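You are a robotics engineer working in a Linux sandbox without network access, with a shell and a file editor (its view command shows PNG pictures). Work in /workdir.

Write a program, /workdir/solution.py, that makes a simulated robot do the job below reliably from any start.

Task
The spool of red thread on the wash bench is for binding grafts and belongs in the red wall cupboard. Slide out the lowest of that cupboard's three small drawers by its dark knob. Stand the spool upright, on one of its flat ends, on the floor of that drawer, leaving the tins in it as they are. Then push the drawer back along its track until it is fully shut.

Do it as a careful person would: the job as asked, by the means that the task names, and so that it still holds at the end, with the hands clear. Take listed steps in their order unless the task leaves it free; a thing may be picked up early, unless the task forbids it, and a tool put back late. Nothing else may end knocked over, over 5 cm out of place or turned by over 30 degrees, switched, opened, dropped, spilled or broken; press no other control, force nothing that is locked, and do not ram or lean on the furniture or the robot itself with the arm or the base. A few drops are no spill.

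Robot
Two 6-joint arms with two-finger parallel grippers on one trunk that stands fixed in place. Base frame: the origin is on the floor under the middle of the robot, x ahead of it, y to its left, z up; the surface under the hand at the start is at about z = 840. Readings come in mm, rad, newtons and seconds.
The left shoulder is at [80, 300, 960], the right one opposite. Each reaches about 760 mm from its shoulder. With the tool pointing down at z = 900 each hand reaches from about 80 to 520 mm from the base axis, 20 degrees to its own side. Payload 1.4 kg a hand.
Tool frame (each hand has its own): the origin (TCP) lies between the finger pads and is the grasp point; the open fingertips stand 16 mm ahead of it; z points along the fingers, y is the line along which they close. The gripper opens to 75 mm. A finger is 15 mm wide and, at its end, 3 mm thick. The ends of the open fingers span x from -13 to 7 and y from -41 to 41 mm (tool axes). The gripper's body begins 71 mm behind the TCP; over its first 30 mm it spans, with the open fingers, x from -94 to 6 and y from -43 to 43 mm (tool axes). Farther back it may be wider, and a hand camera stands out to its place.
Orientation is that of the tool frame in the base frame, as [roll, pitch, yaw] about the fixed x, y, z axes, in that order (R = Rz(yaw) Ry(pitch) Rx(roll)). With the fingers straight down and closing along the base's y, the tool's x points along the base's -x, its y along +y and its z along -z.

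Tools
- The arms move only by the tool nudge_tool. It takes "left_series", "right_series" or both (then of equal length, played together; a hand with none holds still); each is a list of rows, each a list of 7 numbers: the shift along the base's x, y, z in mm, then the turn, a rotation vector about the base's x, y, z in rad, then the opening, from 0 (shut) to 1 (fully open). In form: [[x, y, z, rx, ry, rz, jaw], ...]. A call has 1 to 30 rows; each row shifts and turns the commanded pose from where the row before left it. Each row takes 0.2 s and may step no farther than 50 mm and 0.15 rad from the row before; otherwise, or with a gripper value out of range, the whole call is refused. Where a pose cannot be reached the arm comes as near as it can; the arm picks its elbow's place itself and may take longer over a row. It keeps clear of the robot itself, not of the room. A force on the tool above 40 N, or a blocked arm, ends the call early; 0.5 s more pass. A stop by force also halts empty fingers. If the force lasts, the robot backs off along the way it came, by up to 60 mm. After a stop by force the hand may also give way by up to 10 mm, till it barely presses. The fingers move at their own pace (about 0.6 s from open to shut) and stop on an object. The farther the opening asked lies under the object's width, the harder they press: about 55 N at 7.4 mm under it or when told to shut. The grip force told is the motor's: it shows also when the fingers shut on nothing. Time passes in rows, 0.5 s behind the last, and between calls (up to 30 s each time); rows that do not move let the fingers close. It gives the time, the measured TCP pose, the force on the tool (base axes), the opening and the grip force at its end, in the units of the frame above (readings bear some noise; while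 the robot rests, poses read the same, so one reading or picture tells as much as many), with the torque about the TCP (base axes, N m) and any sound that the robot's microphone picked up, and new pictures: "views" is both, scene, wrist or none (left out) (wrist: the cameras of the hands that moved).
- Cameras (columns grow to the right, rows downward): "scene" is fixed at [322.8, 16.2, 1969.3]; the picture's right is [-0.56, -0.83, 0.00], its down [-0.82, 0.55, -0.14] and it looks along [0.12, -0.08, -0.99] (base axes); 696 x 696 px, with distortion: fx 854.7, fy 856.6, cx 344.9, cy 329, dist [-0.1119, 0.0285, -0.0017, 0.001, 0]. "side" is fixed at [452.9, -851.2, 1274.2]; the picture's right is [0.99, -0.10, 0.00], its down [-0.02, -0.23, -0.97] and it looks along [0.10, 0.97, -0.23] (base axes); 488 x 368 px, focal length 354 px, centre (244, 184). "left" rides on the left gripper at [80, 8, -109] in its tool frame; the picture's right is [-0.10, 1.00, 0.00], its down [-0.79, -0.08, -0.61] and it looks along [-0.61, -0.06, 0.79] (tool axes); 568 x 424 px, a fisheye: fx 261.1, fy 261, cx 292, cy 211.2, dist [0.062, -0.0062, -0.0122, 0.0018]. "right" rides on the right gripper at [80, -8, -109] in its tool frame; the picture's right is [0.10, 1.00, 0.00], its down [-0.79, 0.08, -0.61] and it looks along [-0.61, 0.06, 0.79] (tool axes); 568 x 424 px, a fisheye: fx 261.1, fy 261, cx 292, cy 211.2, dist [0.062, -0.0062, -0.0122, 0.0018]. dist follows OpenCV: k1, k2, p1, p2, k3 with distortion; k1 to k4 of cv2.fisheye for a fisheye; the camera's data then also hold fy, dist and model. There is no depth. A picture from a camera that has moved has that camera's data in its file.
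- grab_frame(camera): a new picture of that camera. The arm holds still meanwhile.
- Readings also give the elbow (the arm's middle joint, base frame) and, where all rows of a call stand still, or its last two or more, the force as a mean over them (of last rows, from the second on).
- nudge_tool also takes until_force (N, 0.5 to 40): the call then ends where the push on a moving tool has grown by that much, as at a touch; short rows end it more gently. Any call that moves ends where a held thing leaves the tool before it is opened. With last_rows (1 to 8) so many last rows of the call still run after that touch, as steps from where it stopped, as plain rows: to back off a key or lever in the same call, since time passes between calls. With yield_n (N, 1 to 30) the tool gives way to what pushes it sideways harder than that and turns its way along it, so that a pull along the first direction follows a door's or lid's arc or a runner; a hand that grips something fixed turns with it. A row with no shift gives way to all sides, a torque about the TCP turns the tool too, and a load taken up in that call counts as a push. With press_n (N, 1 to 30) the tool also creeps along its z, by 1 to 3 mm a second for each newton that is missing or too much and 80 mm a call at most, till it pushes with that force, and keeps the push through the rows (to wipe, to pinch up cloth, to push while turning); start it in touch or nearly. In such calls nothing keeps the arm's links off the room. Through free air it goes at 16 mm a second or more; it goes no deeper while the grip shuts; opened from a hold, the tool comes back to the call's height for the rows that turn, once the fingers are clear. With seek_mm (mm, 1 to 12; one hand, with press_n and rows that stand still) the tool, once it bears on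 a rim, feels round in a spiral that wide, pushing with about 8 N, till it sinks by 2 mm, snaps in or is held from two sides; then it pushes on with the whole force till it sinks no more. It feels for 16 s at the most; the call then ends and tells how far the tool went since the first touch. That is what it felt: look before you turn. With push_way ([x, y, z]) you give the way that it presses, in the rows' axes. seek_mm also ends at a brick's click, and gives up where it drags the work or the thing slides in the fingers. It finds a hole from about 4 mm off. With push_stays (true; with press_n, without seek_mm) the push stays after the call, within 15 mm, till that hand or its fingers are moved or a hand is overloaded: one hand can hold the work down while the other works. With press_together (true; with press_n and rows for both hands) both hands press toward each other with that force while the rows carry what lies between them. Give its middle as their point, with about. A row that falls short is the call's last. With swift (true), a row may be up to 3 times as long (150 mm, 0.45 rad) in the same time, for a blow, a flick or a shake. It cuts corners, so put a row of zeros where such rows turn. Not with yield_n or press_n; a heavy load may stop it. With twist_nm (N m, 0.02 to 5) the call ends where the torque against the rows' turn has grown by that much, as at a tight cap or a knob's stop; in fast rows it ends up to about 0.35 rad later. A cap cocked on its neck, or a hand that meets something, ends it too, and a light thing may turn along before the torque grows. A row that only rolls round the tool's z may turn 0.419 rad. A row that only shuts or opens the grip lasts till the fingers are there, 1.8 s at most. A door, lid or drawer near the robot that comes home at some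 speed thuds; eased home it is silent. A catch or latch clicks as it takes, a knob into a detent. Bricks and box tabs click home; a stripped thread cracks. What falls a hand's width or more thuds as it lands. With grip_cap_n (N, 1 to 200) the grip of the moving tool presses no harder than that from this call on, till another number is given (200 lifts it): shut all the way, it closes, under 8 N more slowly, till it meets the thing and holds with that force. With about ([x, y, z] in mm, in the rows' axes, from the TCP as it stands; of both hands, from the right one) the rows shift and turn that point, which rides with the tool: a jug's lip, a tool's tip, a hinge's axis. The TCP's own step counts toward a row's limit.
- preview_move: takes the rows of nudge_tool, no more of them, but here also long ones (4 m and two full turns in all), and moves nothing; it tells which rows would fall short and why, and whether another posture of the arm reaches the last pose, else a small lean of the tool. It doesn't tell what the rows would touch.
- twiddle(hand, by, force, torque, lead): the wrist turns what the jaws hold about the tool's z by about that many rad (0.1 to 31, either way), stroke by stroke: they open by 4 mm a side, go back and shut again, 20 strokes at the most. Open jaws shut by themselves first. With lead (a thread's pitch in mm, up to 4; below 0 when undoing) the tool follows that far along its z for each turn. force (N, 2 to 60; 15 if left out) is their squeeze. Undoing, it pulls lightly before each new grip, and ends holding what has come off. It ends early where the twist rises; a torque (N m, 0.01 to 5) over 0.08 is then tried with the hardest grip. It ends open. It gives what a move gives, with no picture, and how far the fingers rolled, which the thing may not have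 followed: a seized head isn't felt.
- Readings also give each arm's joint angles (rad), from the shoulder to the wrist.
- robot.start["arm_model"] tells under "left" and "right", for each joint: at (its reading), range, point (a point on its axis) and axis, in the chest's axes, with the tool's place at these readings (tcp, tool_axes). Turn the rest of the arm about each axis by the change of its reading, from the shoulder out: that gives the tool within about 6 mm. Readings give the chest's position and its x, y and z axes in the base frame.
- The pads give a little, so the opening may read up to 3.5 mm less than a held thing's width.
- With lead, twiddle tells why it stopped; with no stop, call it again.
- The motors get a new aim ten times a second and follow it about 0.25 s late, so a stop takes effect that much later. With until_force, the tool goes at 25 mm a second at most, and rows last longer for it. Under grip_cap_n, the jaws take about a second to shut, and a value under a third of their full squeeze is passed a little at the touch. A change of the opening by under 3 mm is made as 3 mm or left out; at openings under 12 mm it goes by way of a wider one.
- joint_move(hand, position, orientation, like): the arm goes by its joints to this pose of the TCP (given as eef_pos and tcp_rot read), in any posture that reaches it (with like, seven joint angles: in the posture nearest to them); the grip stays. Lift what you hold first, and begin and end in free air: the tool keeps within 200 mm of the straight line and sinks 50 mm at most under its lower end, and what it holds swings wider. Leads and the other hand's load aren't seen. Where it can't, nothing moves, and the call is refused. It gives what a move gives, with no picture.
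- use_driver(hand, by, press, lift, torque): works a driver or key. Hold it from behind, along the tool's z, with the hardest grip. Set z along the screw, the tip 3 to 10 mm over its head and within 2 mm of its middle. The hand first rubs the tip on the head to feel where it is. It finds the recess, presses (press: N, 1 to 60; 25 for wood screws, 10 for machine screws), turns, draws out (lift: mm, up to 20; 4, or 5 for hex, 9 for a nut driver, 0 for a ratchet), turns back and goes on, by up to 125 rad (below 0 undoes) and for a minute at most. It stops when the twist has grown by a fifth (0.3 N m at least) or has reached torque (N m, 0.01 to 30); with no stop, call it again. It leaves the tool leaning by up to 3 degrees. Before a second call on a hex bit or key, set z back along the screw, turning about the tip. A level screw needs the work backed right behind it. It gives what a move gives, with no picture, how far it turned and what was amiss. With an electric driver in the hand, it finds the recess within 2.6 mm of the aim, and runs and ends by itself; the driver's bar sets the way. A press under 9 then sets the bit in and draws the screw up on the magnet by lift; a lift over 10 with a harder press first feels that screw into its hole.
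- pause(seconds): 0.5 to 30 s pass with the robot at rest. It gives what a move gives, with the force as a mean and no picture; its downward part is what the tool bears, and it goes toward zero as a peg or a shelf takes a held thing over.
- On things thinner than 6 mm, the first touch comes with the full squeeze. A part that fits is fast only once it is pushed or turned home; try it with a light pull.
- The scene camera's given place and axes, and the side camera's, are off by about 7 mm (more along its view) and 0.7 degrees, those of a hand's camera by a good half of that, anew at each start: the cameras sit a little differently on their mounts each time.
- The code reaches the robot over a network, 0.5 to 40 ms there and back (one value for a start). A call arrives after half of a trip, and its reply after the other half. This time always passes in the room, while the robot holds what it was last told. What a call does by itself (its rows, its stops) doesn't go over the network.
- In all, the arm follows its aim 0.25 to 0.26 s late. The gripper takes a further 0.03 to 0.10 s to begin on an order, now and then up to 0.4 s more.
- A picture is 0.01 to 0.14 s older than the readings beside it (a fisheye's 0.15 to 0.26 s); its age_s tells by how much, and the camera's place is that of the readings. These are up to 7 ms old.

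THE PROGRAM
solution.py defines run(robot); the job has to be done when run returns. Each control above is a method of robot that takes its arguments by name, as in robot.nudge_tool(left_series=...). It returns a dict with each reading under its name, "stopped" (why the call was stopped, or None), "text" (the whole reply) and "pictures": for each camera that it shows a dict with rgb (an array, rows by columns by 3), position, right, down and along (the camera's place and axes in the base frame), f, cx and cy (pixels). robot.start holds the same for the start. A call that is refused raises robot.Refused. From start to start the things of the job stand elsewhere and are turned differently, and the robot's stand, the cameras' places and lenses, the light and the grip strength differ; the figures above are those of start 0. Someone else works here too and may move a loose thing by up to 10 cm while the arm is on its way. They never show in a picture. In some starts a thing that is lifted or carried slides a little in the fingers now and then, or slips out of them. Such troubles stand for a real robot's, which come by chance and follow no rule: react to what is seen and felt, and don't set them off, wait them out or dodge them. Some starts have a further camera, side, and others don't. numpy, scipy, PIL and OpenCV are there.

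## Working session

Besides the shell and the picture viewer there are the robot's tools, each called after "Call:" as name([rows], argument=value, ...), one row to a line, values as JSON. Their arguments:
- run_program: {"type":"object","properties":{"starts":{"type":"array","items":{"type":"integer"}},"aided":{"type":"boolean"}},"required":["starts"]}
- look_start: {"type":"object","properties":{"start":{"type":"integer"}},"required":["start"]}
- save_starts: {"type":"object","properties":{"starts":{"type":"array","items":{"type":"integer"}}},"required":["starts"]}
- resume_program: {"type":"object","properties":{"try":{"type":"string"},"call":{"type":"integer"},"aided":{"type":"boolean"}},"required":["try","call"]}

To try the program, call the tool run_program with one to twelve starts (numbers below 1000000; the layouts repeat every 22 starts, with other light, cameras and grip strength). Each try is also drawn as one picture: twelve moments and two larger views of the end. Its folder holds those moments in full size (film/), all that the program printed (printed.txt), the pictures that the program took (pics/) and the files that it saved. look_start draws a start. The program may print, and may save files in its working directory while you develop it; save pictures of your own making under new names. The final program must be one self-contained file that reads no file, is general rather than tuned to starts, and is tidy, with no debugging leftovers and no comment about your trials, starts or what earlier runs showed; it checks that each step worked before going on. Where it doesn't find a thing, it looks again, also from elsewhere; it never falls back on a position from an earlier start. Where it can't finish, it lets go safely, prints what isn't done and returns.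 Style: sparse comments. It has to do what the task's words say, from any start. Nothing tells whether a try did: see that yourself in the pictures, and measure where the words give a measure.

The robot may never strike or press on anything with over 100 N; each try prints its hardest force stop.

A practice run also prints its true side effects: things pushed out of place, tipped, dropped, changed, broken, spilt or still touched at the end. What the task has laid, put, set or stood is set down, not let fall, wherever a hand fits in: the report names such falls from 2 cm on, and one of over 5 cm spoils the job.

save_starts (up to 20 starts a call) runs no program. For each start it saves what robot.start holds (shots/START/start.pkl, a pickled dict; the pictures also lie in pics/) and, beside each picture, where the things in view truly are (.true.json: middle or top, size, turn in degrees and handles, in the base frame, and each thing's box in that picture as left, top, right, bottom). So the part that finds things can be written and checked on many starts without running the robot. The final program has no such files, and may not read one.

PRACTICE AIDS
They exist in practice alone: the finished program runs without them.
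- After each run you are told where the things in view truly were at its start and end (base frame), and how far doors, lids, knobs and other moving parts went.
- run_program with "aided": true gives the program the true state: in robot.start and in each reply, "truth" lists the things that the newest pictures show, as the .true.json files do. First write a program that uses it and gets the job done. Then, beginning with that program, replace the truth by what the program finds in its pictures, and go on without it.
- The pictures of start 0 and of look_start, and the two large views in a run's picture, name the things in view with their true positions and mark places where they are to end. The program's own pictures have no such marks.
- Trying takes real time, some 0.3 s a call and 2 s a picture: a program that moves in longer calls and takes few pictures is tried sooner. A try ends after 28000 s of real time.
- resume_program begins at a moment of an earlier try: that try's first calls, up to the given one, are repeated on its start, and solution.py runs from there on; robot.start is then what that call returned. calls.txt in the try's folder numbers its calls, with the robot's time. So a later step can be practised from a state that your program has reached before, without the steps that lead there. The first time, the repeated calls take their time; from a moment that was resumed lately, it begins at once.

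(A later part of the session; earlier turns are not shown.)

Call:
run_program(starts=[420,422,431,439,446,458,461,475,479,486,492,499], aided=true)

```text
start 420: the program ran to its end; ended at 182 s after 115 calls; force stops 0; side effects: none; picture: runs/027_start420/film.png
truly, at the start (base frame, mm): grafting drawer middle [692.0, 20.0, 1158.0], slid to 0.0 (shut 0.0, open 158.0); thread spool middle [645.0, -303.0, 862.0], turned -150.0 degrees; soap tablet middle [435.0, -305.0, 849.0], turned -78.0 degrees; soap tablet middle [435.0, -250.0, 849.0], turned -90.0 degrees; soap tablet middle [505.0, -305.0, 849.0], turned -54.0 degrees; soap tablet middle [505.0, -250.0, 849.0], turned -66.0 degrees; well pump switch middle [476.0, 375.0, 752.0], turned to -30.0 degrees (shut -30.0, open 30.0); priming cock middle [515.0, 482.0, 830.0], turned to -0.0 degrees (shut 0.0, open 90.0); peg drawer middle [523.0, -406.0, 702.0], slid to 0.0 (shut 0.0, open 360.0); dish cloth middle [440.0, -566.0, 841.0], its own corners [[308.0, -494.0, 841.0], [309.0, -498.0, 843.0], [569.0, -498.0, 843.0], [570.0, -497.0, 841.0]], 53% lying open; pot of basil middle [710.0, -471.0, 965.0], turned -90.0 degrees
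truly, at the end (base frame, mm): grafting drawer middle [692.0, 20.0, 1158.0], slid to -0.0 (shut 0.0, open 158.0); thread spool middle [723.0, -78.0, 1161.0], turned -93.0 degrees; soap tablet middle [435.0, -305.0, 849.0], turned -78.0 degrees; soap tablet middle [435.0, -250.0, 849.0], turned -90.0 degrees; soap tablet middle [505.0, -305.0, 849.0], turned -54.0 degrees; soap tablet middle [505.0, -250.0, 849.0], turned -66.0 degrees; dish cloth middle [440.0, -566.0, 841.0], its own corners [[308.0, -494.0, 841.0], [309.0, -498.0, 843.0], [569.0, -498.0, 843.0], [570.0, -497.0, 841.0]], 53% lying open; peg drawer middle [523.0, -406.0, 702.0], slid to 0.0 (shut 0.0, open 360.0); pot of basil middle [710.0, -471.0, 965.0], turned -90.0 degrees; plant tag drawer middle [692.0, 20.0, 1247.0], slid to 0.0 (shut 0.0, open 158.0); well pump switch middle [476.0, 375.0, 752.0], turned to -30.0 degrees (shut -30.0, open 30.0); priming cock middle [515.0, 482.0, 830.0], turned to -0.0 degrees (shut 0.0, open 90.0); button drawer middle [736.0, -283.0, 1276.0], slid to 0.0 (shut 0.0, open 115.0); elastic drawer middle [736.0, -398.0, 1276.0], slid to 0.0 (shut 0.0, open 115.0); raffia drawer middle [692.0, 20.0, 1335.0], slid to 0.0 (shut 0.0, open 158.0); thimble drawer middle [736.0, -513.0, 1276.0], slid to 0.0 (shut 0.0, open 115.0)
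truly, parts that move: grafting drawer slides from 0 (shut) to 158 (open) mm: 0 at the start, 0 to 158.4 on the way, -0 at the end; well pump switch turns from -30 (shut) to 30 (open) degrees: -30 at the start, -30 to -30 on the way, -30 at the end; priming cock turns from 0 (shut) to 90 (open) degrees: -0 at the start, -0 to -0 on the way, -0 at the end; peg drawer slides from 0 (shut) to 360 (open) mm: 0 at the start, 0 to 0 on the way, 0 at the end; plant tag drawer slides from 0 (shut) to 158 (open) mm: 0 at the start, 0 to 0 on the way, 0 at the end; raffia drawer slides from 0 (shut) to 158 (open) mm: 0 at the start, 0 to 0 on the way, 0 at the end; button drawer slides from 0 (shut) to 115 (open) mm: 0 at the start, 0 to 0 on the way, 0 at the end; elastic drawer slides from 0 (shut) to 115 (open) mm: 0 at the start, 0 to 0 on the way, 0 at the end
Done: the spool stands in the drawer, and that is shut.

start 422: the program ran to its end; ended at 194 s after 123 calls; force stops 0; side effects: none; picture: runs/027_start422/film.png
truly, at the start (base frame, mm): grafting drawer middle [692.0, 20.0, 1158.0], slid to 0.0 (shut 0.0, open 158.0); thread spool middle [679.0, -305.0, 862.0], turned -140.0 degrees; soap tablet middle [420.0, -305.0, 849.0], turned -78.0 degrees; soap tablet middle [420.0, -250.0, 849.0], turned -90.0 degrees; soap tablet middle [490.0, -305.0, 849.0], turned -54.0 degrees; soap tablet middle [490.0, -250.0, 849.0], turned -66.0 degrees; well pump switch middle [476.0, 375.0, 752.0], turned to -30.0 degrees (shut -30.0, open 30.0); priming cock middle [515.0, 482.0, 830.0], turned to -0.0 degrees (shut 0.0, open 90.0); peg drawer middle [523.0, -406.0, 702.0], slid to 0.0 (shut 0.0, open 360.0); dish cloth middle [440.0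, -566.0, 841.0], its own corners [[308.0, -494.0, 841.0], [309.0, -498.0, 843.0], [569.0, -498.0, 843.0], [570.0, -497.0, 841.0]], 53% lying open; pot of basil middle [710.0, -471.0, 965.0], turned -90.0 degrees
truly, at the end (base frame, mm): grafting drawer middle [692.0, 20.0, 1158.0], slid to -0.0 (shut 0.0, open 158.0); thread spool middle [718.0, -76.0, 1161.0], turned -85.0 degrees; soap tablet middle [420.0, -305.0, 849.0], turned -78.0 degrees; soap tablet middle [420.0, -250.0, 849.0], turned -90.0 degrees; soap tablet middle [490.0, -305.0, 849.0], turned -54.0 degrees; soap tablet middle [490.0, -250.0, 849.0], turned -66.0 degrees; dish cloth middle [440.0, -566.0, 841.0], its own corners [[308.0, -494.0, 841.0], [309.0, -498.0, 843.0], [569.0, -498.0, 843.0], [570.0, -497.0, 841.0]], 53% lying open; peg drawer middle [523.0, -406.0, 702.0], slid to 0.0 (shut 0.0, open 360.0); pot of basil middle [710.0, -471.0, 965.0], turned -90.0 degrees; plant tag drawer middle [692.0, 20.0, 1247.0], slid to 0.0 (shut 0.0, open 158.0); well pump switch middle [476.0, 375.0, 752.0], turned to -30.0 degrees (shut -30.0, open 30.0); priming cock middle [515.0, 482.0, 830.0], turned to -0.0 degrees (shut 0.0, open 90.0); button drawer middle [736.0, -283.0, 1276.0], slid to 0.0 (shut 0.0, open 115.0); elastic drawer middle [736.0, -398.0, 1276.0], slid to 0.0 (shut 0.0, open 115.0); raffia drawer middle [692.0, 20.0, 1335.0], slid to 0.0 (shut 0.0, open 158.0); thimble drawer middle [736.0, -513.0, 1276.0], slid to 0.0 (shut 0.0, open 115.0)
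truly, parts that move: grafting drawer slides from 0 (shut) to 158 (open) mm: 0 at the start, 0 to 158.4 on the way, -0 at the end; well pump switch turns from -30 (shut) to 30 (open) degrees: -30 at the start, -30 to -30 on the way, -30 at the end; priming cock turns from 0 (shut) to 90 (open) degrees: -0 at the start, -0 to -0 on the way, -0 at the end; peg drawer slides from 0 (shut) to 360 (open) mm: 0 at the start, 0 to 0 on the way, 0 at the end; plant tag drawer slides from 0 (shut) to 158 (open) mm: 0 at the start, 0 to 0 on the way, 0 at the end; raffia drawer slides from 0 (shut) to 158 (open) mm: 0 at the start, 0 to 0 on the way, 0 at the end; button drawer slides from 0 (shut) to 115 (open) mm: 0 at the start, 0 to 0 on the way, 0 at the end; elastic drawer slides from 0 (shut) to 115 (open) mm: 0 at the start, 0 to 0 on the way, 0 at the end
Done: the spool stands in the drawer, and that is shut.

start 431: the program ran to its end; ended at 172 s after 104 calls; force stops 0; side effects: none; picture: runs/027_start431/film.png
truly, at the start (base frame, mm): grafting drawer middle [692.0, -30.0, 1158.0], slid to 0.0 (shut 0.0, open 158.0); thread spool middle [779.0, -279.0, 862.0], turned -111.0 degrees; soap tablet middle [545.0, -300.0, 849.0], turned -90.0 degrees; soap tablet middle [545.0, -355.0, 849.0], turned -78.0 degrees; well pump switch middle [476.0, 325.0, 752.0], turned to -30.0 degrees (shut -30.0, open 30.0); priming cock middle [515.0, 432.0, 830.0], turned to -0.0 degrees (shut 0.0, open 90.0); soap tablet middle [615.0, -300.0, 849.0], turned -66.0 degrees; soap tablet middle [615.0, -355.0, 849.0], turned -54.0 degrees; peg drawer middle [523.0, -456.0, 702.0], slid to 0.0 (shut 0.0, open 360.0); dish cloth middle [440.0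, -616.0, 841.0], its own corners [[308.0, -544.0, 841.0], [309.0, -548.0, 843.0], [569.0, -548.0, 843.0], [570.0, -547.0, 841.0]], 53% lying open; pot of basil middle [710.0, -521.0, 965.0], turned -90.0 degrees; hand pump lever middle [170.0, 636.0, 993.0], turned to -0.0 degrees (shut 0.0, open 35.0); suction valve middle [335.0, 600.0, 580.0], turned to 90.0 degrees (shut 0.0, open 90.0)
truly, at the end (base frame, mm): grafting drawer middle [692.0, -30.0, 1158.0], slid to 0.0 (shut 0.0, open 158.0); thread spool middle [718.0, -124.0, 1161.0], turned -104.0 degrees; soap tablet middle [545.0, -355.0, 849.0], turned -78.0 degrees; soap tablet middle [545.0, -300.0, 849.0], turned -90.0 degrees; soap tablet middle [615.0, -355.0, 849.0], turned -54.0 degrees; soap tablet middle [615.0, -300.0, 849.0], turned -66.0 degrees; dish cloth middle [440.0, -616.0, 841.0], its own corners [[308.0, -544.0, 841.0], [309.0, -548.0, 843.0], [569.0, -548.0, 843.0], [570.0, -547.0, 841.0]], 53% lying open; priming cock middle [515.0, 432.0, 830.0], turned to -0.0 degrees (shut 0.0, open 90.0); well pump switch middle [476.0, 325.0, 752.0], turned to -30.0 degrees (shut -30.0, open 30.0); peg drawer middle [523.0, -456.0, 702.0], slid to 0.0 (shut 0.0, open 360.0); pot of basil middle [710.0, -521.0, 965.0], turned -90.0 degrees; plant tag drawer middle [692.0, -30.0, 1247.0], slid to 0.0 (shut 0.0, open 158.0); button drawer middle [736.0, -333.0, 1276.0], slid to 0.0 (shut 0.0, open 115.0); elastic drawer middle [736.0, -448.0, 1276.0], slid to 0.0 (shut 0.0, open 115.0); raffia drawer middle [692.0, -30.0, 1335.0], slid to 0.0 (shut 0.0, open 158.0)
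truly, parts that move: grafting drawer slides from 0 (shut) to 158 (open) mm: 0 at the start, 0 to 158.4 on the way, 0 at the end; well pump switch turns from -30 (shut) to 30 (open) degrees: -30 at the start, -30 to -30 on the way, -30 at the end; priming cock turns from 0 (shut) to 90 (open) degrees: -0 at the start, -0 to -0 on the way, -0 at the end; peg drawer slides from 0 (shut) to 360 (open) mm: 0 at the start, 0 to 0 on the way, 0 at the end; hand pump lever turns from 0 (shut) to 35 (open) degrees: -0 at the start, -0 to -0 on the way, -0 at the end; suction valve turns from 0 (shut) to 90 (open) degrees: 90 at the start, 90 to 90 on the way, 90 at the end; plant tag drawer slides from 0 (shut) to 158 (open) mm: 0 at the start, 0 to 0 on the way, 0 at the end; button drawer slides from 0 (shut) to 115 (open) mm: 0 at the start, 0 to 0 on the way, 0 at the end
Done: the spool stands in the drawer, and that is shut.

start 439: the program ran to its end; ended at 171 s after 114 calls; force stops 0; side effects: none; picture: runs/027_start439/film.png
truly, at the start (base frame, mm): grafting drawer middle [692.0, -30.0, 1158.0], slid to 0.0 (shut 0.0, open 158.0); thread spool middle [578.0, -300.0, 862.0], turned -176.0 degrees; soap tablet middle [445.0, -300.0, 849.0], turned -90.0 degrees; soap tablet middle [445.0, -355.0, 849.0], turned -78.0 degrees; soap tablet middle [515.0, -300.0, 849.0], turned -66.0 degrees; soap tablet middle [515.0, -355.0, 849.0], turned -54.0 degrees; well pump switch middle [476.0, 325.0, 752.0], turned to -30.0 degrees (shut -30.0, open 30.0); peg drawer middle [523.0, -456.0, 702.0], slid to 0.0 (shut 0.0, open 360.0); dish cloth middle [440.0, -616.0, 841.0], its own corners [[308.0, -544.0, 841.0], [309.0, -548.0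, 843.0], [569.0, -548.0, 843.0], [570.0, -547.0, 841.0]], 53% lying open; pot of basil middle [710.0, -521.0, 965.0], turned -90.0 degrees; hand pump lever middle [170.0, 636.0, 993.0], turned to -0.0 degrees (shut 0.0, open 35.0); suction valve middle [335.0, 600.0, 580.0], turned to 90.0 degrees (shut 0.0, open 90.0)
truly, at the end (base frame, mm): grafting drawer middle [692.0, -30.0, 1158.0], slid to -0.0 (shut 0.0, open 158.0); thread spool middle [724.0, -122.0, 1161.0], turned -177.0 degrees; soap tablet middle [445.0, -355.0, 849.0], turned -78.0 degrees; soap tablet middle [445.0, -300.0, 849.0], turned -90.0 degrees; soap tablet middle [515.0, -355.0, 849.0], turned -54.0 degrees; soap tablet middle [515.0, -300.0, 849.0], turned -66.0 degrees; dish cloth middle [440.0, -616.0, 841.0], its own corners [[308.0, -544.0, 841.0], [309.0, -548.0, 843.0], [569.0, -548.0, 843.0], [570.0, -547.0, 841.0]], 53% lying open; peg drawer middle [523.0, -456.0, 702.0], slid to 0.0 (shut 0.0, open 360.0); pot of basil middle [710.0, -521.0, 965.0], turned -90.0 degrees; button drawer middle [736.0, -333.0, 1276.0], slid to 0.0 (shut 0.0, open 115.0); plant tag drawer middle [692.0, -30.0, 1247.0], slid to 0.0 (shut 0.0, open 158.0); elastic drawer middle [736.0, -448.0, 1276.0], slid to 0.0 (shut 0.0, open 115.0)
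truly, parts that move: grafting drawer slides from 0 (shut) to 158 (open) mm: 0 at the start, 0 to 158.4 on the way, -0 at the end; well pump switch turns from -30 (shut) to 30 (open) degrees: -30 at the start, -30 to -30 on the way, -30 at the end; peg drawer slides from 0 (shut) to 360 (open) mm: 0 at the start, 0 to 0 on the way, 0 at the end; hand pump lever turns from 0 (shut) to 35 (open) degrees: -0 at the start, -0 to -0 on the way, -0 at the end; suction valve turns from 0 (shut) to 90 (open) degrees: 90 at the start, 90 to 90 on the way, 90 at the end; plant tag drawer slides from 0 (shut) to 158 (open) mm: 0 at the start, 0 to 0 on the way, 0 at the end; button drawer slides from 0 (shut) to 115 (open) mm: 0 at the start, 0 to 0 on the way, 0 at the end; elastic drawer slides from 0 (shut) to 115 (open) mm: 0 at the start, 0 to 0 on the way, 0 at the end
Done: the spool stands in the drawer, and that is shut.

start 446: the program ran to its end; ended at 183 s after 114 calls; force stops 0; side effects: none; picture: runs/027_start446/film.png
truly, at the start (base frame, mm): grafting drawer middle [692.0, 20.0, 1158.0], slid to 0.0 (shut 0.0, open 158.0); thread spool middle [476.0, -237.0, 862.0], turned -178.0 degrees; soap tablet middle [409.0, -305.0, 849.0], turned -54.0 degrees; soap tablet middle [409.0, -250.0, 849.0], turned -66.0 degrees; soap tablet middle [339.0, -305.0, 849.0], turned -78.0 degrees; soap tablet middle [339.0, -250.0, 849.0], turned -90.0 degrees; well pump switch middle [476.0, 375.0, 752.0], turned to -30.0 degrees (shut -30.0, open 30.0); priming cock middle [515.0, 482.0, 830.0], turned to -0.0 degrees (shut 0.0, open 90.0); peg drawer middle [523.0, -406.0, 702.0], slid to 0.0 (shut 0.0, open 360.0); dish cloth middle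 [440.0, -566.0, 841.0], its own corners [[308.0, -494.0, 841.0], [309.0, -498.0, 843.0], [569.0, -498.0, 843.0], [570.0, -497.0, 841.0]], 53% lying open; pot of basil middle [710.0, -471.0, 965.0], turned -90.0 degrees
truly, at the end (base frame, mm): grafting drawer middle [692.0, 20.0, 1158.0], slid to -0.0 (shut 0.0, open 158.0); thread spool middle [720.0, -74.0, 1161.0], turned 129.0 degrees; soap tablet middle [409.0, -305.0, 849.0], turned -54.0 degrees; soap tablet middle [339.0, -305.0, 849.0], turned -78.0 degrees; soap tablet middle [409.0, -250.0, 849.0], turned -66.0 degrees; soap tablet middle [339.0, -250.0, 849.0], turned -90.0 degrees; dish cloth middle [440.0, -566.0, 841.0], its own corners [[308.0, -494.0, 841.0], [309.0, -498.0, 843.0], [569.0, -498.0, 843.0], [570.0, -497.0, 841.0]], 53% lying open; pot of basil middle [710.0, -471.0, 965.0], turned -90.0 degrees; peg drawer middle [523.0, -406.0, 702.0], slid to 0.0 (shut 0.0, open 360.0); plant tag drawer middle [692.0, 20.0, 1247.0], slid to 0.0 (shut 0.0, open 158.0); button drawer middle [736.0, -283.0, 1276.0], slid to 0.0 (shut 0.0, open 115.0); elastic drawer middle [736.0, -398.0, 1276.0], slid to 0.0 (shut 0.0, open 115.0); raffia drawer middle [692.0, 20.0, 1335.0], slid to 0.0 (shut 0.0, open 158.0); thimble drawer middle [736.0, -513.0, 1276.0], slid to 0.0 (shut 0.0, open 115.0)
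truly, parts that move: grafting drawer slides from 0 (shut) to 158 (open) mm: 0 at the start, 0 to 158.4 on the way, -0 at the end; well pump switch turns from -30 (shut) to 30 (open) degrees: -30 at the start, -30 to -30 on the way, -30 at the end; priming cock turns from 0 (shut) to 90 (open) degrees: -0 at the start, -0 to -0 on the way, -0 at the end; peg drawer slides from 0 (shut) to 360 (open) mm: 0 at the start, 0 to 0 on the way, 0 at the end; plant tag drawer slides from 0 (shut) to 158 (open) mm: 0 at the start, 0 to 0 on the way, 0 at the end; raffia drawer slides from 0 (shut) to 158 (open) mm: 0 at the start, 0 to 0 on the way, 0 at the end; button drawer slides from 0 (shut) to 115 (open) mm: 0 at the start, 0 to 0 on the way, 0 at the end; elastic drawer slides from 0 (shut) to 115 (open) mm: 0 at the start, 0 to 0 on the way, 0 at the end
Done: the spool stands in the drawer, and that is shut.

start 458: the program ran to its end; ended at 167 s after 109 calls; force stops 0; side effects: none; picture: runs/027_start458/film.png
truly, at the start (base frame, mm): grafting drawer middle [742.0, -30.0, 1158.0], slid to 0.0 (shut 0.0, open 158.0); thread spool middle [657.0, -292.0, 862.0], turned 124.0 degrees; soap tablet middle [440.0, -334.0, 849.0], turned -90.0 degrees; soap tablet middle [440.0, -389.0, 849.0], turned -78.0 degrees; soap tablet middle [510.0, -334.0, 849.0], turned -66.0 degrees; soap tablet middle [510.0, -389.0, 849.0], turned -54.0 degrees; well pump switch middle [526.0, 325.0, 752.0], turned to -30.0 degrees (shut -30.0, open 30.0); peg drawer middle [573.0, -456.0, 702.0], slid to 0.0 (shut 0.0, open 360.0); dish cloth middle [490.0, -616.0, 841.0], its own corners [[358.0, -544.0, 841.0], [359.0, -548.0, 843.0], [619.0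, -548.0, 843.0], [620.0, -547.0, 841.0]], 53% lying open; hand pump lever middle [220.0, 636.0, 993.0], turned to -0.0 degrees (shut 0.0, open 35.0); pot of basil middle [760.0, -521.0, 965.0], turned -90.0 degrees; suction valve middle [385.0, 600.0, 580.0], turned to 90.0 degrees (shut 0.0, open 90.0)
truly, at the end (base frame, mm): grafting drawer middle [742.0, -30.0, 1158.0], slid to 0.1 (shut 0.0, open 158.0); thread spool middle [770.0, -126.0, 1161.0], turned 137.0 degrees; soap tablet middle [440.0, -334.0, 849.0], turned -90.0 degrees; soap tablet middle [440.0, -389.0, 849.0], turned -78.0 degrees; soap tablet middle [510.0, -334.0, 849.0], turned -66.0 degrees; soap tablet middle [510.0, -389.0, 849.0], turned -54.0 degrees; dish cloth middle [490.0, -616.0, 841.0], its own corners [[358.0, -544.0, 841.0], [359.0, -548.0, 843.0], [619.0, -548.0, 843.0], [620.0, -547.0, 841.0]], 53% lying open; well pump switch middle [526.0, 325.0, 752.0], turned to -30.0 degrees (shut -30.0, open 30.0); peg drawer middle [573.0, -456.0, 702.0], slid to 0.0 (shut 0.0, open 360.0); priming cock middle [565.0, 432.0, 830.0], turned to -0.0 degrees (shut 0.0, open 90.0); pot of basil middle [760.0, -521.0, 965.0], turned -90.0 degrees
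truly, parts that move: grafting drawer slides from 0 (shut) to 158 (open) mm: 0 at the start, 0 to 158.4 on the way, 0.1 at the end; well pump switch turns from -30 (shut) to 30 (open) degrees: -30 at the start, -30 to -30 on the way, -30 at the end; peg drawer slides from 0 (shut) to 360 (open) mm: 0 at the start, 0 to 0 on the way, 0 at the end; hand pump lever turns from 0 (shut) to 35 (open) degrees: -0 at the start, -0 to -0 on the way, -0 at the end; suction valve turns from 0 (shut) to 90 (open) degrees: 90 at the start, 90 to 90 on the way, 90 at the end; priming cock turns from 0 (shut) to 90 (open) degrees: -0 at the start, -0 to -0 on the way, -0 at the end; plant tag drawer slides from 0 (shut) to 158 (open) mm: 0 at the start, 0 to 0 on the way, 0 at the end; raffia drawer slides from 0 (shut) to 158 (open) mm: 0 at the start, 0 to 0 on the way, 0 at the end
Done: the spool stands in the drawer, and that is shut.

start 461: the program ran to its end; ended at 173 s after 111 calls; force stops 0; side effects: none; picture: runs/027_start461/film.png
truly, at the start (base frame, mm): grafting drawer middle [692.0, -30.0, 1158.0], slid to 0.0 (shut 0.0, open 158.0); thread spool middle [578.0, -300.0, 862.0], turned -176.0 degrees; soap tablet middle [445.0, -300.0, 849.0], turned -90.0 degrees; soap tablet middle [445.0, -355.0, 849.0], turned -78.0 degrees; soap tablet middle [515.0, -300.0, 849.0], turned -66.0 degrees; soap tablet middle [515.0, -355.0, 849.0], turned -54.0 degrees; well pump switch middle [476.0, 325.0, 752.0], turned to -30.0 degrees (shut -30.0, open 30.0); peg drawer middle [523.0, -456.0, 702.0], slid to 0.0 (shut 0.0, open 360.0); dish cloth middle [440.0, -616.0, 841.0], its own corners [[308.0, -544.0, 841.0], [309.0, -548.0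, 843.0], [569.0, -548.0, 843.0], [570.0, -547.0, 841.0]], 53% lying open; pot of basil middle [710.0, -521.0, 965.0], turned -90.0 degrees; hand pump lever middle [170.0, 636.0, 993.0], turned to -0.0 degrees (shut 0.0, open 35.0); suction valve middle [335.0, 600.0, 580.0], turned to 90.0 degrees (shut 0.0, open 90.0)
truly, at the end (base frame, mm): grafting drawer middle [692.0, -30.0, 1158.0], slid to -0.0 (shut 0.0, open 158.0); thread spool middle [730.0, -121.0, 1161.0], turned -177.0 degrees; soap tablet middle [445.0, -355.0, 849.0], turned -78.0 degrees; soap tablet middle [445.0, -300.0, 849.0], turned -90.0 degrees; soap tablet middle [515.0, -355.0, 849.0], turned -54.0 degrees; soap tablet middle [515.0, -300.0, 849.0], turned -66.0 degrees; dish cloth middle [440.0, -616.0, 841.0], its own corners [[308.0, -544.0, 841.0], [309.0, -548.0, 843.0], [569.0, -548.0, 843.0], [570.0, -547.0, 841.0]], 53% lying open; peg drawer middle [523.0, -456.0, 702.0], slid to 0.0 (shut 0.0, open 360.0); pot of basil middle [710.0, -521.0, 965.0], turned -90.0 degrees; well pump switch middle [476.0, 325.0, 752.0], turned to -30.0 degrees (shut -30.0, open 30.0); plant tag drawer middle [692.0, -30.0, 1247.0], slid to 0.0 (shut 0.0, open 158.0); button drawer middle [736.0, -333.0, 1276.0], slid to 0.0 (shut 0.0, open 115.0); elastic drawer middle [736.0, -448.0, 1276.0], slid to 0.0 (shut 0.0, open 115.0)
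truly, parts that move: grafting drawer slides from 0 (shut) to 158 (open) mm: 0 at the start, 0 to 158.4 on the way, -0 at the end; well pump switch turns from -30 (shut) to 30 (open) degrees: -30 at the start, -30 to -30 on the way, -30 at the end; peg drawer slides from 0 (shut) to 360 (open) mm: 0 at the start, 0 to 0 on the way, 0 at the end; hand pump lever turns from 0 (shut) to 35 (open) degrees: -0 at the start, -0 to -0 on the way, -0 at the end; suction valve turns from 0 (shut) to 90 (open) degrees: 90 at the start, 90 to 90 on the way, 90 at the end; plant tag drawer slides from 0 (shut) to 158 (open) mm: 0 at the start, 0 to 0 on the way, 0 at the end; button drawer slides from 0 (shut) to 115 (open) mm: 0 at the start, 0 to 0 on the way, 0 at the end; elastic drawer slides from 0 (shut) to 115 (open) mm: 0 at the start, 0 to 0 on the way, 0 at the end
Done: the spool stands in the drawer, and that is shut.

start 475: the program ran to its end; ended at 184 s after 118 calls; force stops 0; side effects: none; picture: runs/027_start475/film.png
truly, at the start (base frame, mm): grafting drawer middle [692.0, -30.0, 1158.0], slid to 0.0 (shut 0.0, open 158.0); thread spool middle [779.0, -279.0, 862.0], turned -111.0 degrees; soap tablet middle [545.0, -300.0, 849.0], turned -90.0 degrees; soap tablet middle [545.0, -355.0, 849.0], turned -78.0 degrees; well pump switch middle [476.0, 325.0, 752.0], turned to -30.0 degrees (shut -30.0, open 30.0); priming cock middle [515.0, 432.0, 830.0], turned to -0.0 degrees (shut 0.0, open 90.0); soap tablet middle [615.0, -300.0, 849.0], turned -66.0 degrees; soap tablet middle [615.0, -355.0, 849.0], turned -54.0 degrees; peg drawer middle [523.0, -456.0, 702.0], slid to 0.0 (shut 0.0, open 360.0); dish cloth middle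 [440.0, -616.0, 841.0], its own corners [[308.0, -544.0, 841.0], [309.0, -548.0, 843.0], [569.0, -548.0, 843.0], [570.0, -547.0, 841.0]], 53% lying open; pot of basil middle [710.0, -521.0, 965.0], turned -90.0 degrees; hand pump lever middle [170.0, 636.0, 993.0], turned to -0.0 degrees (shut 0.0, open 35.0); suction valve middle [335.0, 600.0, 580.0], turned to 90.0 degrees (shut 0.0, open 90.0)
truly, at the end (base frame, mm): grafting drawer middle [692.0, -30.0, 1158.0], slid to -0.0 (shut 0.0, open 158.0); thread spool middle [725.0, -124.0, 1161.0], turned -92.0 degrees; soap tablet middle [545.0, -355.0, 849.0], turned -78.0 degrees; soap tablet middle [545.0, -300.0, 849.0], turned -90.0 degrees; soap tablet middle [615.0, -355.0, 849.0], turned -54.0 degrees; soap tablet middle [615.0, -300.0, 849.0], turned -66.0 degrees; dish cloth middle [440.0, -616.0, 841.0], its own corners [[308.0, -544.0, 841.0], [309.0, -548.0, 843.0], [569.0, -548.0, 843.0], [570.0, -547.0, 841.0]], 53% lying open; priming cock middle [515.0, 432.0, 830.0], turned to -0.0 degrees (shut 0.0, open 90.0); well pump switch middle [476.0, 325.0, 752.0], turned to -30.0 degrees (shut -30.0, open 30.0); peg drawer middle [523.0, -456.0, 702.0], slid to 0.0 (shut 0.0, open 360.0); pot of basil middle [710.0, -521.0, 965.0], turned -90.0 degrees; plant tag drawer middle [692.0, -30.0, 1247.0], slid to 0.0 (shut 0.0, open 158.0); button drawer middle [736.0, -333.0, 1276.0], slid to 0.0 (shut 0.0, open 115.0); elastic drawer middle [736.0, -448.0, 1276.0], slid to 0.0 (shut 0.0, open 115.0)
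truly, parts that move: grafting drawer slides from 0 (shut) to 158 (open) mm: 0 at the start, 0 to 158.4 on the way, -0 at the end; well pump switch turns from -30 (shut) to 30 (open) degrees: -30 at the start, -30 to -30 on the way, -30 at the end; priming cock turns from 0 (shut) to 90 (open) degrees: -0 at the start, -0 to -0 on the way, -0 at the end; peg drawer slides from 0 (shut) to 360 (open) mm: 0 at the start, 0 to 0 on the way, 0 at the end; hand pump lever turns from 0 (shut) to 35 (open) degrees: -0 at the start, -0 to -0 on the way, -0 at the end; suction valve turns from 0 (shut) to 90 (open) degrees: 90 at the start, 90 to 90 on the way, 90 at the end; plant tag drawer slides from 0 (shut) to 158 (open) mm: 0 at the start, 0 to 0 on the way, 0 at the end; button drawer slides from 0 (shut) to 115 (open) mm: 0 at the start, 0 to 0 on the way, 0 at the end
Done: the spool stands in the drawer, and that is shut.

start 479: the program ran to its end; ended at 184 s after 122 calls; force stops 0; side effects: none; picture: runs/027_start479/film.png
truly, at the start (base frame, mm): grafting drawer middle [742.0, 20.0, 1158.0], slid to 0.0 (shut 0.0, open 158.0); thread spool middle [750.0, -241.0, 862.0], turned -160.0 degrees; soap tablet middle [583.0, -305.0, 849.0], turned -78.0 degrees; soap tablet middle [583.0, -250.0, 849.0], turned -90.0 degrees; well pump switch middle [526.0, 375.0, 752.0], turned to -30.0 degrees (shut -30.0, open 30.0); soap tablet middle [653.0, -305.0, 849.0], turned -54.0 degrees; soap tablet middle [653.0, -250.0, 849.0], turned -66.0 degrees; peg drawer middle [573.0, -406.0, 702.0], slid to 0.0 (shut 0.0, open 360.0); dish cloth middle [490.0, -566.0, 841.0], its own corners [[358.0, -494.0, 841.0], [359.0, -498.0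, 843.0], [619.0, -498.0, 843.0], [620.0, -497.0, 841.0]], 53% lying open; pot of basil middle [760.0, -471.0, 965.0], turned -90.0 degrees; hand pump lever middle [220.0, 686.0, 993.0], turned to -0.0 degrees (shut 0.0, open 35.0)
truly, at the end (base frame, mm): grafting drawer middle [742.0, 20.0, 1158.0], slid to 0.0 (shut 0.0, open 158.0); thread spool middle [773.0, -74.0, 1161.0], turned -137.0 degrees; soap tablet middle [583.0, -305.0, 849.0], turned -78.0 degrees; soap tablet middle [583.0, -250.0, 849.0], turned -90.0 degrees; dish cloth middle [490.0, -566.0, 841.0], its own corners [[358.0, -494.0, 841.0], [359.0, -498.0, 843.0], [619.0, -498.0, 843.0], [620.0, -497.0, 841.0]], 53% lying open; soap tablet middle [653.0, -305.0, 849.0], turned -54.0 degrees; soap tablet middle [653.0, -250.0, 849.0], turned -66.0 degrees; peg drawer middle [573.0, -406.0, 702.0], slid to 0.0 (shut 0.0, open 360.0); well pump switch middle [526.0, 375.0, 752.0], turned to -30.0 degrees (shut -30.0, open 30.0); pot of basil middle [760.0, -471.0, 965.0], turned -90.0 degrees; plant tag drawer middle [742.0, 20.0, 1247.0], slid to 0.0 (shut 0.0, open 158.0); priming cock middle [565.0, 482.0, 830.0], turned to -0.0 degrees (shut 0.0, open 90.0)
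truly, parts that move: grafting drawer slides from 0 (shut) to 158 (open) mm: 0 at the start, 0 to 158.4 on the way, 0 at the end; well pump switch turns from -30 (shut) to 30 (open) degrees: -30 at the start, -30 to -30 on the way, -30 at the end; peg drawer slides from 0 (shut) to 360 (open) mm: 0 at the start, 0 to 0 on the way, 0 at the end; hand pump lever turns from 0 (shut) to 35 (open) degrees: -0 at the start, -0 to -0 on the way, -0 at the end; plant tag drawer slides from 0 (shut) to 158 (open) mm: 0 at the start, 0 to 0 on the way, 0 at the end; raffia drawer slides from 0 (shut) to 158 (open) mm: 0 at the start, 0 to 0 on the way, 0 at the end; button drawer slides from 0 (shut) to 115 (open) mm: 0 at the start, 0 to 0 on the way, 0 at the end; priming cock turns from 0 (shut) to 90 (open) degrees: -0 at the start, -0 to -0 on the way, -0 at the end
Done: the spool stands in the drawer, and that is shut.

start 486: the program ran to its end; ended at 166 s after 106 calls; force stops 0; side effects: none; picture: runs/027_start486/film.png
truly, at the start (base frame, mm): grafting drawer middle [692.0, 20.0, 1158.0], slid to 0.0 (shut 0.0, open 158.0); thread spool middle [645.0, -303.0, 862.0], turned -150.0 degrees; soap tablet middle [435.0, -305.0, 849.0], turned -78.0 degrees; soap tablet middle [435.0, -250.0, 849.0], turned -90.0 degrees; soap tablet middle [505.0, -305.0, 849.0], turned -54.0 degrees; soap tablet middle [505.0, -250.0, 849.0], turned -66.0 degrees; well pump switch middle [476.0, 375.0, 752.0], turned to -30.0 degrees (shut -30.0, open 30.0); priming cock middle [515.0, 482.0, 830.0], turned to -0.0 degrees (shut 0.0, open 90.0); peg drawer middle [523.0, -406.0, 702.0], slid to 0.0 (shut 0.0, open 360.0); dish cloth middle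 [440.0, -566.0, 841.0], its own corners [[308.0, -494.0, 841.0], [309.0, -498.0, 843.0], [569.0, -498.0, 843.0], [570.0, -497.0, 841.0]], 53% lying open; pot of basil middle [710.0, -471.0, 965.0], turned -90.0 degrees
truly, at the end (base frame, mm): grafting drawer middle [692.0, 20.0, 1158.0], slid to -0.0 (shut 0.0, open 158.0); thread spool middle [724.0, -74.0, 1161.0], turned -173.0 degrees; soap tablet middle [435.0, -305.0, 849.0], turned -78.0 degrees; soap tablet middle [435.0, -250.0, 849.0], turned -90.0 degrees; soap tablet middle [505.0, -305.0, 849.0], turned -54.0 degrees; soap tablet middle [505.0, -250.0, 849.0], turned -66.0 degrees; dish cloth middle [440.0, -566.0, 841.0], its own corners [[308.0, -494.0, 841.0], [309.0, -498.0, 843.0], [569.0, -498.0, 843.0], [570.0, -497.0, 841.0]], 53% lying open; peg drawer middle [523.0, -406.0, 702.0], slid to 0.0 (shut 0.0, open 360.0); pot of basil middle [710.0, -471.0, 965.0], turned -90.0 degrees; plant tag drawer middle [692.0, 20.0, 1247.0], slid to 0.0 (shut 0.0, open 158.0); well pump switch middle [476.0, 375.0, 752.0], turned to -30.0 degrees (shut -30.0, open 30.0); button drawer middle [736.0, -283.0, 1276.0], slid to 0.0 (shut 0.0, open 115.0); elastic drawer middle [736.0, -398.0, 1276.0], slid to 0.0 (shut 0.0, open 115.0); raffia drawer middle [692.0, 20.0, 1335.0], slid to 0.0 (shut 0.0, open 158.0)
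truly, parts that move: grafting drawer slides from 0 (shut) to 158 (open) mm: 0 at the start, 0 to 158.4 on the way, -0 at the end; well pump switch turns from -30 (shut) to 30 (open) degrees: -30 at the start, -30 to -30 on the way, -30 at the end; priming cock turns from 0 (shut) to 90 (open) degrees: -0 at the start, -0 to -0 on the way, -0 at the end; peg drawer slides from 0 (shut) to 360 (open) mm: 0 at the start, 0 to 0 on the way, 0 at the end; plant tag drawer slides from 0 (shut) to 158 (open) mm: 0 at the start, 0 to 0 on the way, 0 at the end; raffia drawer slides from 0 (shut) to 158 (open) mm: 0 at the start, 0 to 0 on the way, 0 at the end; button drawer slides from 0 (shut) to 115 (open) mm: 0 at the start, 0 to 0 on the way, 0 at the end; elastic drawer slides from 0 (shut) to 115 (open) mm: 0 at the start, 0 to 0 on the way, 0 at the end
Done: the spool stands in the drawer, and that is shut.

start 492: the program ran to its end; ended at 183 s after 121 calls; force stops 0; side effects: none; picture: runs/027_start492/film.png
truly, at the start (base frame, mm): grafting drawer middle [692.0, 20.0, 1158.0], slid to 0.0 (shut 0.0, open 158.0); thread spool middle [727.0, -216.0, 862.0], turned -89.0 degrees; soap tablet middle [483.0, -305.0, 849.0], turned -78.0 degrees; soap tablet middle [483.0, -250.0, 849.0], turned -90.0 degrees; soap tablet middle [553.0, -305.0, 849.0], turned -54.0 degrees; soap tablet middle [553.0, -250.0, 849.0], turned -66.0 degrees; well pump switch middle [476.0, 375.0, 752.0], turned to -30.0 degrees (shut -30.0, open 30.0); priming cock middle [515.0, 482.0, 830.0], turned to -0.0 degrees (shut 0.0, open 90.0); peg drawer middle [523.0, -406.0, 702.0], slid to 0.0 (shut 0.0, open 360.0); dish cloth middle [440.0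, -566.0, 841.0], its own corners [[308.0, -494.0, 841.0], [309.0, -498.0, 843.0], [569.0, -498.0, 843.0], [570.0, -497.0, 841.0]], 53% lying open; pot of basil middle [710.0, -471.0, 965.0], turned -90.0 degrees
truly, at the end (base frame, mm): grafting drawer middle [692.0, 20.0, 1158.0], slid to -0.0 (shut 0.0, open 158.0); thread spool middle [723.0, -72.0, 1161.0], turned -109.0 degrees; soap tablet middle [483.0, -305.0, 849.0], turned -78.0 degrees; soap tablet middle [483.0, -250.0, 849.0], turned -90.0 degrees; soap tablet middle [553.0, -305.0, 849.0], turned -54.0 degrees; soap tablet middle [553.0, -250.0, 849.0], turned -66.0 degrees; dish cloth middle [440.0, -566.0, 841.0], its own corners [[308.0, -494.0, 841.0], [309.0, -498.0, 843.0], [569.0, -498.0, 843.0], [570.0, -497.0, 841.0]], 53% lying open; peg drawer middle [523.0, -406.0, 702.0], slid to 0.0 (shut 0.0, open 360.0); pot of basil middle [710.0, -471.0, 965.0], turned -90.0 degrees; plant tag drawer middle [692.0, 20.0, 1247.0], slid to 0.0 (shut 0.0, open 158.0); well pump switch middle [476.0, 375.0, 752.0], turned to -30.0 degrees (shut -30.0, open 30.0); priming cock middle [515.0, 482.0, 830.0], turned to -0.0 degrees (shut 0.0, open 90.0); button drawer middle [736.0, -283.0, 1276.0], slid to 0.0 (shut 0.0, open 115.0); elastic drawer middle [736.0, -398.0, 1276.0], slid to 0.0 (shut 0.0, open 115.0); raffia drawer middle [692.0, 20.0, 1335.0], slid to 0.0 (shut 0.0, open 158.0)
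truly, parts that move: grafting drawer slides from 0 (shut) to 158 (open) mm: 0 at the start, 0 to 158.4 on the way, -0 at the end; well pump switch turns from -30 (shut) to 30 (open) degrees: -30 at the start, -30 to -30 on the way, -30 at the end; priming cock turns from 0 (shut) to 90 (open) degrees: -0 at the start, -0 to -0 on the way, -0 at the end; peg drawer slides from 0 (shut) to 360 (open) mm: 0 at the start, 0 to 0 on the way, 0 at the end; plant tag drawer slides from 0 (shut) to 158 (open) mm: 0 at the start, 0 to 0 on the way, 0 at the end; raffia drawer slides from 0 (shut) to 158 (open) mm: 0 at the start, 0 to 0 on the way, 0 at the end; button drawer slides from 0 (shut) to 115 (open) mm: 0 at the start, 0 to 0 on the way, 0 at the end; elastic drawer slides from 0 (shut) to 115 (open) mm: 0 at the start, 0 to 0 on the way, 0 at the end
Done: the spool stands in the drawer, and that is shut.

start 499: the program ran to its end; ended at 170 s after 108 calls; force stops 0; side effects: none; picture: runs/027_start499/film.png
truly, at the start (base frame, mm): grafting drawer middle [692.0, 20.0, 1158.0], slid to 0.0 (shut 0.0, open 158.0); thread spool middle [668.0, -288.0, 862.0], turned -7.0 degrees; soap tablet middle [427.0, -305.0, 849.0], turned -78.0 degrees; soap tablet middle [427.0, -250.0, 849.0], turned -90.0 degrees; soap tablet middle [497.0, -305.0, 849.0], turned -54.0 degrees; soap tablet middle [497.0, -250.0, 849.0], turned -66.0 degrees; well pump switch middle [476.0, 375.0, 752.0], turned to -30.0 degrees (shut -30.0, open 30.0); priming cock middle [515.0, 482.0, 830.0], turned to -0.0 degrees (shut 0.0, open 90.0); peg drawer middle [523.0, -406.0, 702.0], slid to 0.0 (shut 0.0, open 360.0); dish cloth middle [440.0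, -566.0, 841.0], its own corners [[308.0, -494.0, 841.0], [309.0, -498.0, 843.0], [569.0, -498.0, 843.0], [570.0, -497.0, 841.0]], 53% lying open; pot of basil middle [710.0, -471.0, 965.0], turned -90.0 degrees
truly, at the end (base frame, mm): grafting drawer middle [692.0, 20.0, 1158.0], slid to -0.0 (shut 0.0, open 158.0); thread spool middle [721.0, -75.0, 1161.0], turned -31.0 degrees; soap tablet middle [427.0, -305.0, 849.0], turned -78.0 degrees; soap tablet middle [427.0, -250.0, 849.0], turned -90.0 degrees; soap tablet middle [497.0, -305.0, 849.0], turned -54.0 degrees; soap tablet middle [497.0, -250.0, 849.0], turned -66.0 degrees; dish cloth middle [440.0, -566.0, 841.0], its own corners [[308.0, -494.0, 841.0], [309.0, -498.0, 843.0], [569.0, -498.0, 843.0], [570.0, -497.0, 841.0]], 53% lying open; pot of basil middle [710.0, -471.0, 965.0], turned -90.0 degrees; plant tag drawer middle [692.0, 20.0, 1247.0], slid to 0.0 (shut 0.0, open 158.0); well pump switch middle [476.0, 375.0, 752.0], turned to -30.0 degrees (shut -30.0, open 30.0); button drawer middle [736.0, -283.0, 1276.0], slid to 0.0 (shut 0.0, open 115.0); elastic drawer middle [736.0, -398.0, 1276.0], slid to 0.0 (shut 0.0, open 115.0); raffia drawer middle [692.0, 20.0, 1335.0], slid to 0.0 (shut 0.0, open 158.0)
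truly, parts that move: grafting drawer slides from 0 (shut) to 158 (open) mm: 0 at the start, 0 to 158.4 on the way, -0 at the end; well pump switch turns from -30 (shut) to 30 (open) degrees: -30 at the start, -30 to -30 on the way, -30 at the end; priming cock turns from 0 (shut) to 90 (open) degrees: -0 at the start, -0 to -0 on the way, -0 at the end; peg drawer slides from 0 (shut) to 360 (open) mm: 0 at the start, 0 to 0 on the way, 0 at the end; plant tag drawer slides from 0 (shut) to 158 (open) mm: 0 at the start, 0 to 0 on the way, 0 at the end; raffia drawer slides from 0 (shut) to 158 (open) mm: 0 at the start, 0 to 0 on the way, 0 at the end; button drawer slides from 0 (shut) to 115 (open) mm: 0 at the start, 0 to 0 on the way, 0 at the end; elastic drawer slides from 0 (shut) to 115 (open) mm: 0 at the start, 0 to 0 on the way, 0 at the end
Done: the spool stands in the drawer, and that is shut.
```

```bash
cd /workdir && mkdir -p old/src6 && cp src/*.py old/src6/ && grep -c "RAISED" runs/027_*/dev.txt | tr '\n' ' ' | sed 's/runs.027_start//g; s/.dev.txt//g'; echo; grep -h "RAISED\|out of reach\|-> None right\|register -> False" runs/027_*/dev.txt | cut -c1-140 | head; for d in runs/027_*; do echo -n "${d#runs/027_start} "; grep "plan_grip" $d/dev.txt | tail -1 | grep -o "R([^)]*)" | tr '\n' ' '; grep "lower ->" $d/dev.txt | tail -1 | cut -d' ' -f5- | tr -s ' ' | tr '\n' ' '; grep -c thud $d/dev.txt; done
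```

```text
420:1 422:1 431:0 439:0 446:0 458:0 461:0 475:0 479:0 486:0 492:0 499:0 
58 RAISED Missed the spool did not stay in its place
64 RAISED Missed the spool did not stay in its place
420 R(h-48 t59 r0) miss [-2.2 -1.2 3.2] [ 0.1 0.2 -0.3] 1
422 R(h-60 t59 r0) miss [-0.8 -1.3 0.3] [ 0.1 0.1 -0.1] 0
431 R(h-14 t62 r0) miss [-1.3 0. 2.8] [ 0. -0. 0.1] 1
439 R(h0 t52 r0) miss [ 0.5 -0.4 3. ] [ 0.4 -0.4 -0.2] 1
446 R(h52 t59 r0) miss [-0.2 -0.3 0.9] [-0.1 0.2 0.1] 0
458 R(h-6 t59 r0) miss [-1. -1.1 3.6] [-0.1 0.2 0. ] 1
461 R(h0 t52 r0) miss [-0.2 -0.4 4. ] [ 0.2 -0.1 -0. ] 0
475 R(h-14 t62 r0) miss [0.1 0.4 3.4] [-0.1 -0.2 -0.2] 0
479 R(h-18 t59 r0) miss [-0.1 -0.3 3. ] [ 0.1 -0.2 -0.1] 0
486 R(h22 t59 r0) miss [-1.6 -0.8 0.6] [ 0. -0.1 0. ] 0
492 R(h30 t59 r0) miss [ 4.7 1.9 10.6] [ 1.1 -2.3 -0. ] 0
499 R(h24 t59 r0) miss [-0.5 -0.3 -0.6] [ 0.1 0.3 -0.1] 0
```

```bash
cd /workdir && n=$(grep -n "check_hold" runs/027_start492/dev.txt | head -1 | cut -d: -f1); m=$(grep -n "lower ->" runs/027_start492/dev.txt | cut -d: -f1); sed -n "${n},$((m+3))p" runs/027_start492/dev.txt | grep -v "best_fit\|fit_spool" | tr -s ' ' | sed 's/mount.*//; s/grab_frame {.camera.: //' | cut -c1-150 | tail -48
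```

```text
93 #61 'right'} [([476.0, -73.0, 1290.0], 28)] [158.4]
93 check_hold -> None [15.6 0.3 8.4] axis tilt 59.1 roll 0.6
93 register -> True right bias [ 8.3 2.6 -5.3] twist [ 0.6 0.3 -0.3] 
94 #62 r 4 p [492.6, -75.8, 1297.6] F [-3.3, -2.2, -4.6] gap 30.2 []
94 step -> True miss [-2.8 -0.7 0.4] [-0.6 -0.1 -0.2]
94 #63 'right'} [([500.0, -73.0, 1276.0], 26)] [158.4]
94 check_hold -> None [15.7 0.2 8.3] axis tilt 59.2 roll 0.5
94 register -> True right bias [ 7.8 4.2 -5.3] twist [ 0.6 0.4 -0.2] 
94 plan_descent -> t64.5 [-53. -94. 113.] r38 s7 [-44. -94. 83.] r34 s8 [-36. -94. 53.] r23 s8 [-30. -94. 23.] r10 s8
97 #64 r 5 p [536.1, -77.7, 1279.1] F [-4.6, -2.1, -6.0] gap 30.2 []
97 step -> False miss [-2.1 -1. 3.8] [-0.1 -0.3 -0.1]
98 #65 r 2 p [538.8, -76.0, 1271.5] F [-4.1, -2.4, -5.0] gap 30.2 []
98 step -> True miss [ 0.6 0.7 -3.8] [-0.5 0.4 -0.2]
98 #66 'right'} [([543.0, -74.0, 1249.0], 18)] [158.4]
98 check_hold -> None [15.7 0.4 8.1] axis tilt 59.6 roll 0.8
98 register -> True right bias [ 7.9 3.6 -5.5] twist [ 0.8 0.5 -0.4] 
98 plan_descent -> t64.0 [-56. -94. 113.] r42 s7 [-46. -94. 83.] r38 s7 [-39. -94. 53.] r22 s8 [-32. -94. 23.] r10 s8
99 #67 r 4 p [539.2, -75.7, 1261.3] F [5.4, 3.9, 6.7] gap 30.2 []
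99 step -> False miss [ 0.8 0.4 -4. ] [-0.2 0.5 -0. ]
100 #68 r 3 p [540.0, -75.5, 1255.6] F [-3.4, -1.1, -4.8] gap 30.2 []
100 step -> False miss [-1.4 0.6 0.3] [-0.2 -0.2 0. ]
102 #69 r 4 p [543.5, -77.6, 1250.0] F [-2.4, 0.0, -1.1] gap 30.2 []
102 step -> False miss [-0.9 -1.5 4.7] [ 0.5 -0.6 -0.1]
103 #70 r 5 p [548.4, -75.5, 1232.6] F [-3.1, -0.6, -2.6] gap 30.2 []
103 step -> False miss [ 1.3 0.6 -2.7] [-0.2 0. 0.3]
105 #71 r 4 p [548.5, -76.4, 1226.8] F [-3.4, -1.5, -3.8] gap 30.2 []
105 step -> False miss [-1.2 -0.3 1.5] [ 0.1 -0.1 0.2]
106 #72 r 4 p [552.1, -75.7, 1212.5] F [-4.0, -1.7, -4.5] gap 30.2 []
106 step -> False miss [-0.1 0.4 -2.8] [-0.5 0.7 0. ]
107 #73 r 3 p [555.9, -75.3, 1204.7] F [-2.5, -1.1, -2.4] gap 30.2 []
107 step -> False miss [ 1.4 0.8 -0.6] [ 0.2 -0.2 -0.3]
108 #74 r 4 p [556.7, -77.5, 1196.2] F [-3.9, -1.8, -2.5] gap 29.4 []
108 step -> False miss [ 0.1 -1.4 0.9] [-0.1 -0.1 -0.3]
111 #75 r 8 p [557.1, -77.6, 1196.0] F [-5.1, -2.4, -3.8] gap 29.4 []
112 #76 r 3 p [557.2, -77.4, 1195.9] F [-5.4, -2.8, -4.4] gap 29.4 []
113 #77 r 3 p [558.0, -76.8, 1195.9] F [-4.9, -2.8, -4.1] gap 29.4 []
114 #78 r 3 p [558.9, -75.9, 1196.2] F [3.3, 1.9, 4.7] gap 29.4 []
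115 #79 r 3 p [559.7, -75.8, 1196.0] F [2.2, 2.3, 5.7] gap 29.4 []
116 #80 r 3 p [559.7, -75.6, 1195.9] F [-2.7, -0.3, 1.6] gap 29.4 []
118 #81 r 3 p [560.0, -75.3, 1195.9] F [1.3, 1.4, 4.8] gap 29.4 []
119 #82 r 3 p [560.9, -74.7, 1195.8] F [-3.8, -2.4, -1.0] gap 29.4 []
120 #83 r 3 p [561.2, -74.8, 1195.8] F [0.7, 0.7, 3.7] gap 29.4 []
121 #84 r 3 p [562.6, -74.2, 1196.1] F [1.8, 2.0, 5.1] gap 29.4 []
122 #85 r 3 p [563.3, -74.2, 1195.9] F [-1.9, -1.2, 0.9] gap 29.4 []
122 lower -> None miss [ 4.7 1.9 10.6] [ 1.1 -2.3 -0. ]
124 #86 r 4 p [563.1, -73.6, 1181.5] F [-5.0, -2.5, -3.4] gap 48.4 []
125 #87 r 5 p [558.9, -74.5, 1186.8] F [4.8, 3.5, 2.9] gap 48.4 []
125 step -> True miss [ 2.3 1.6 -8.5] [0.1 0.9 0.2]
```

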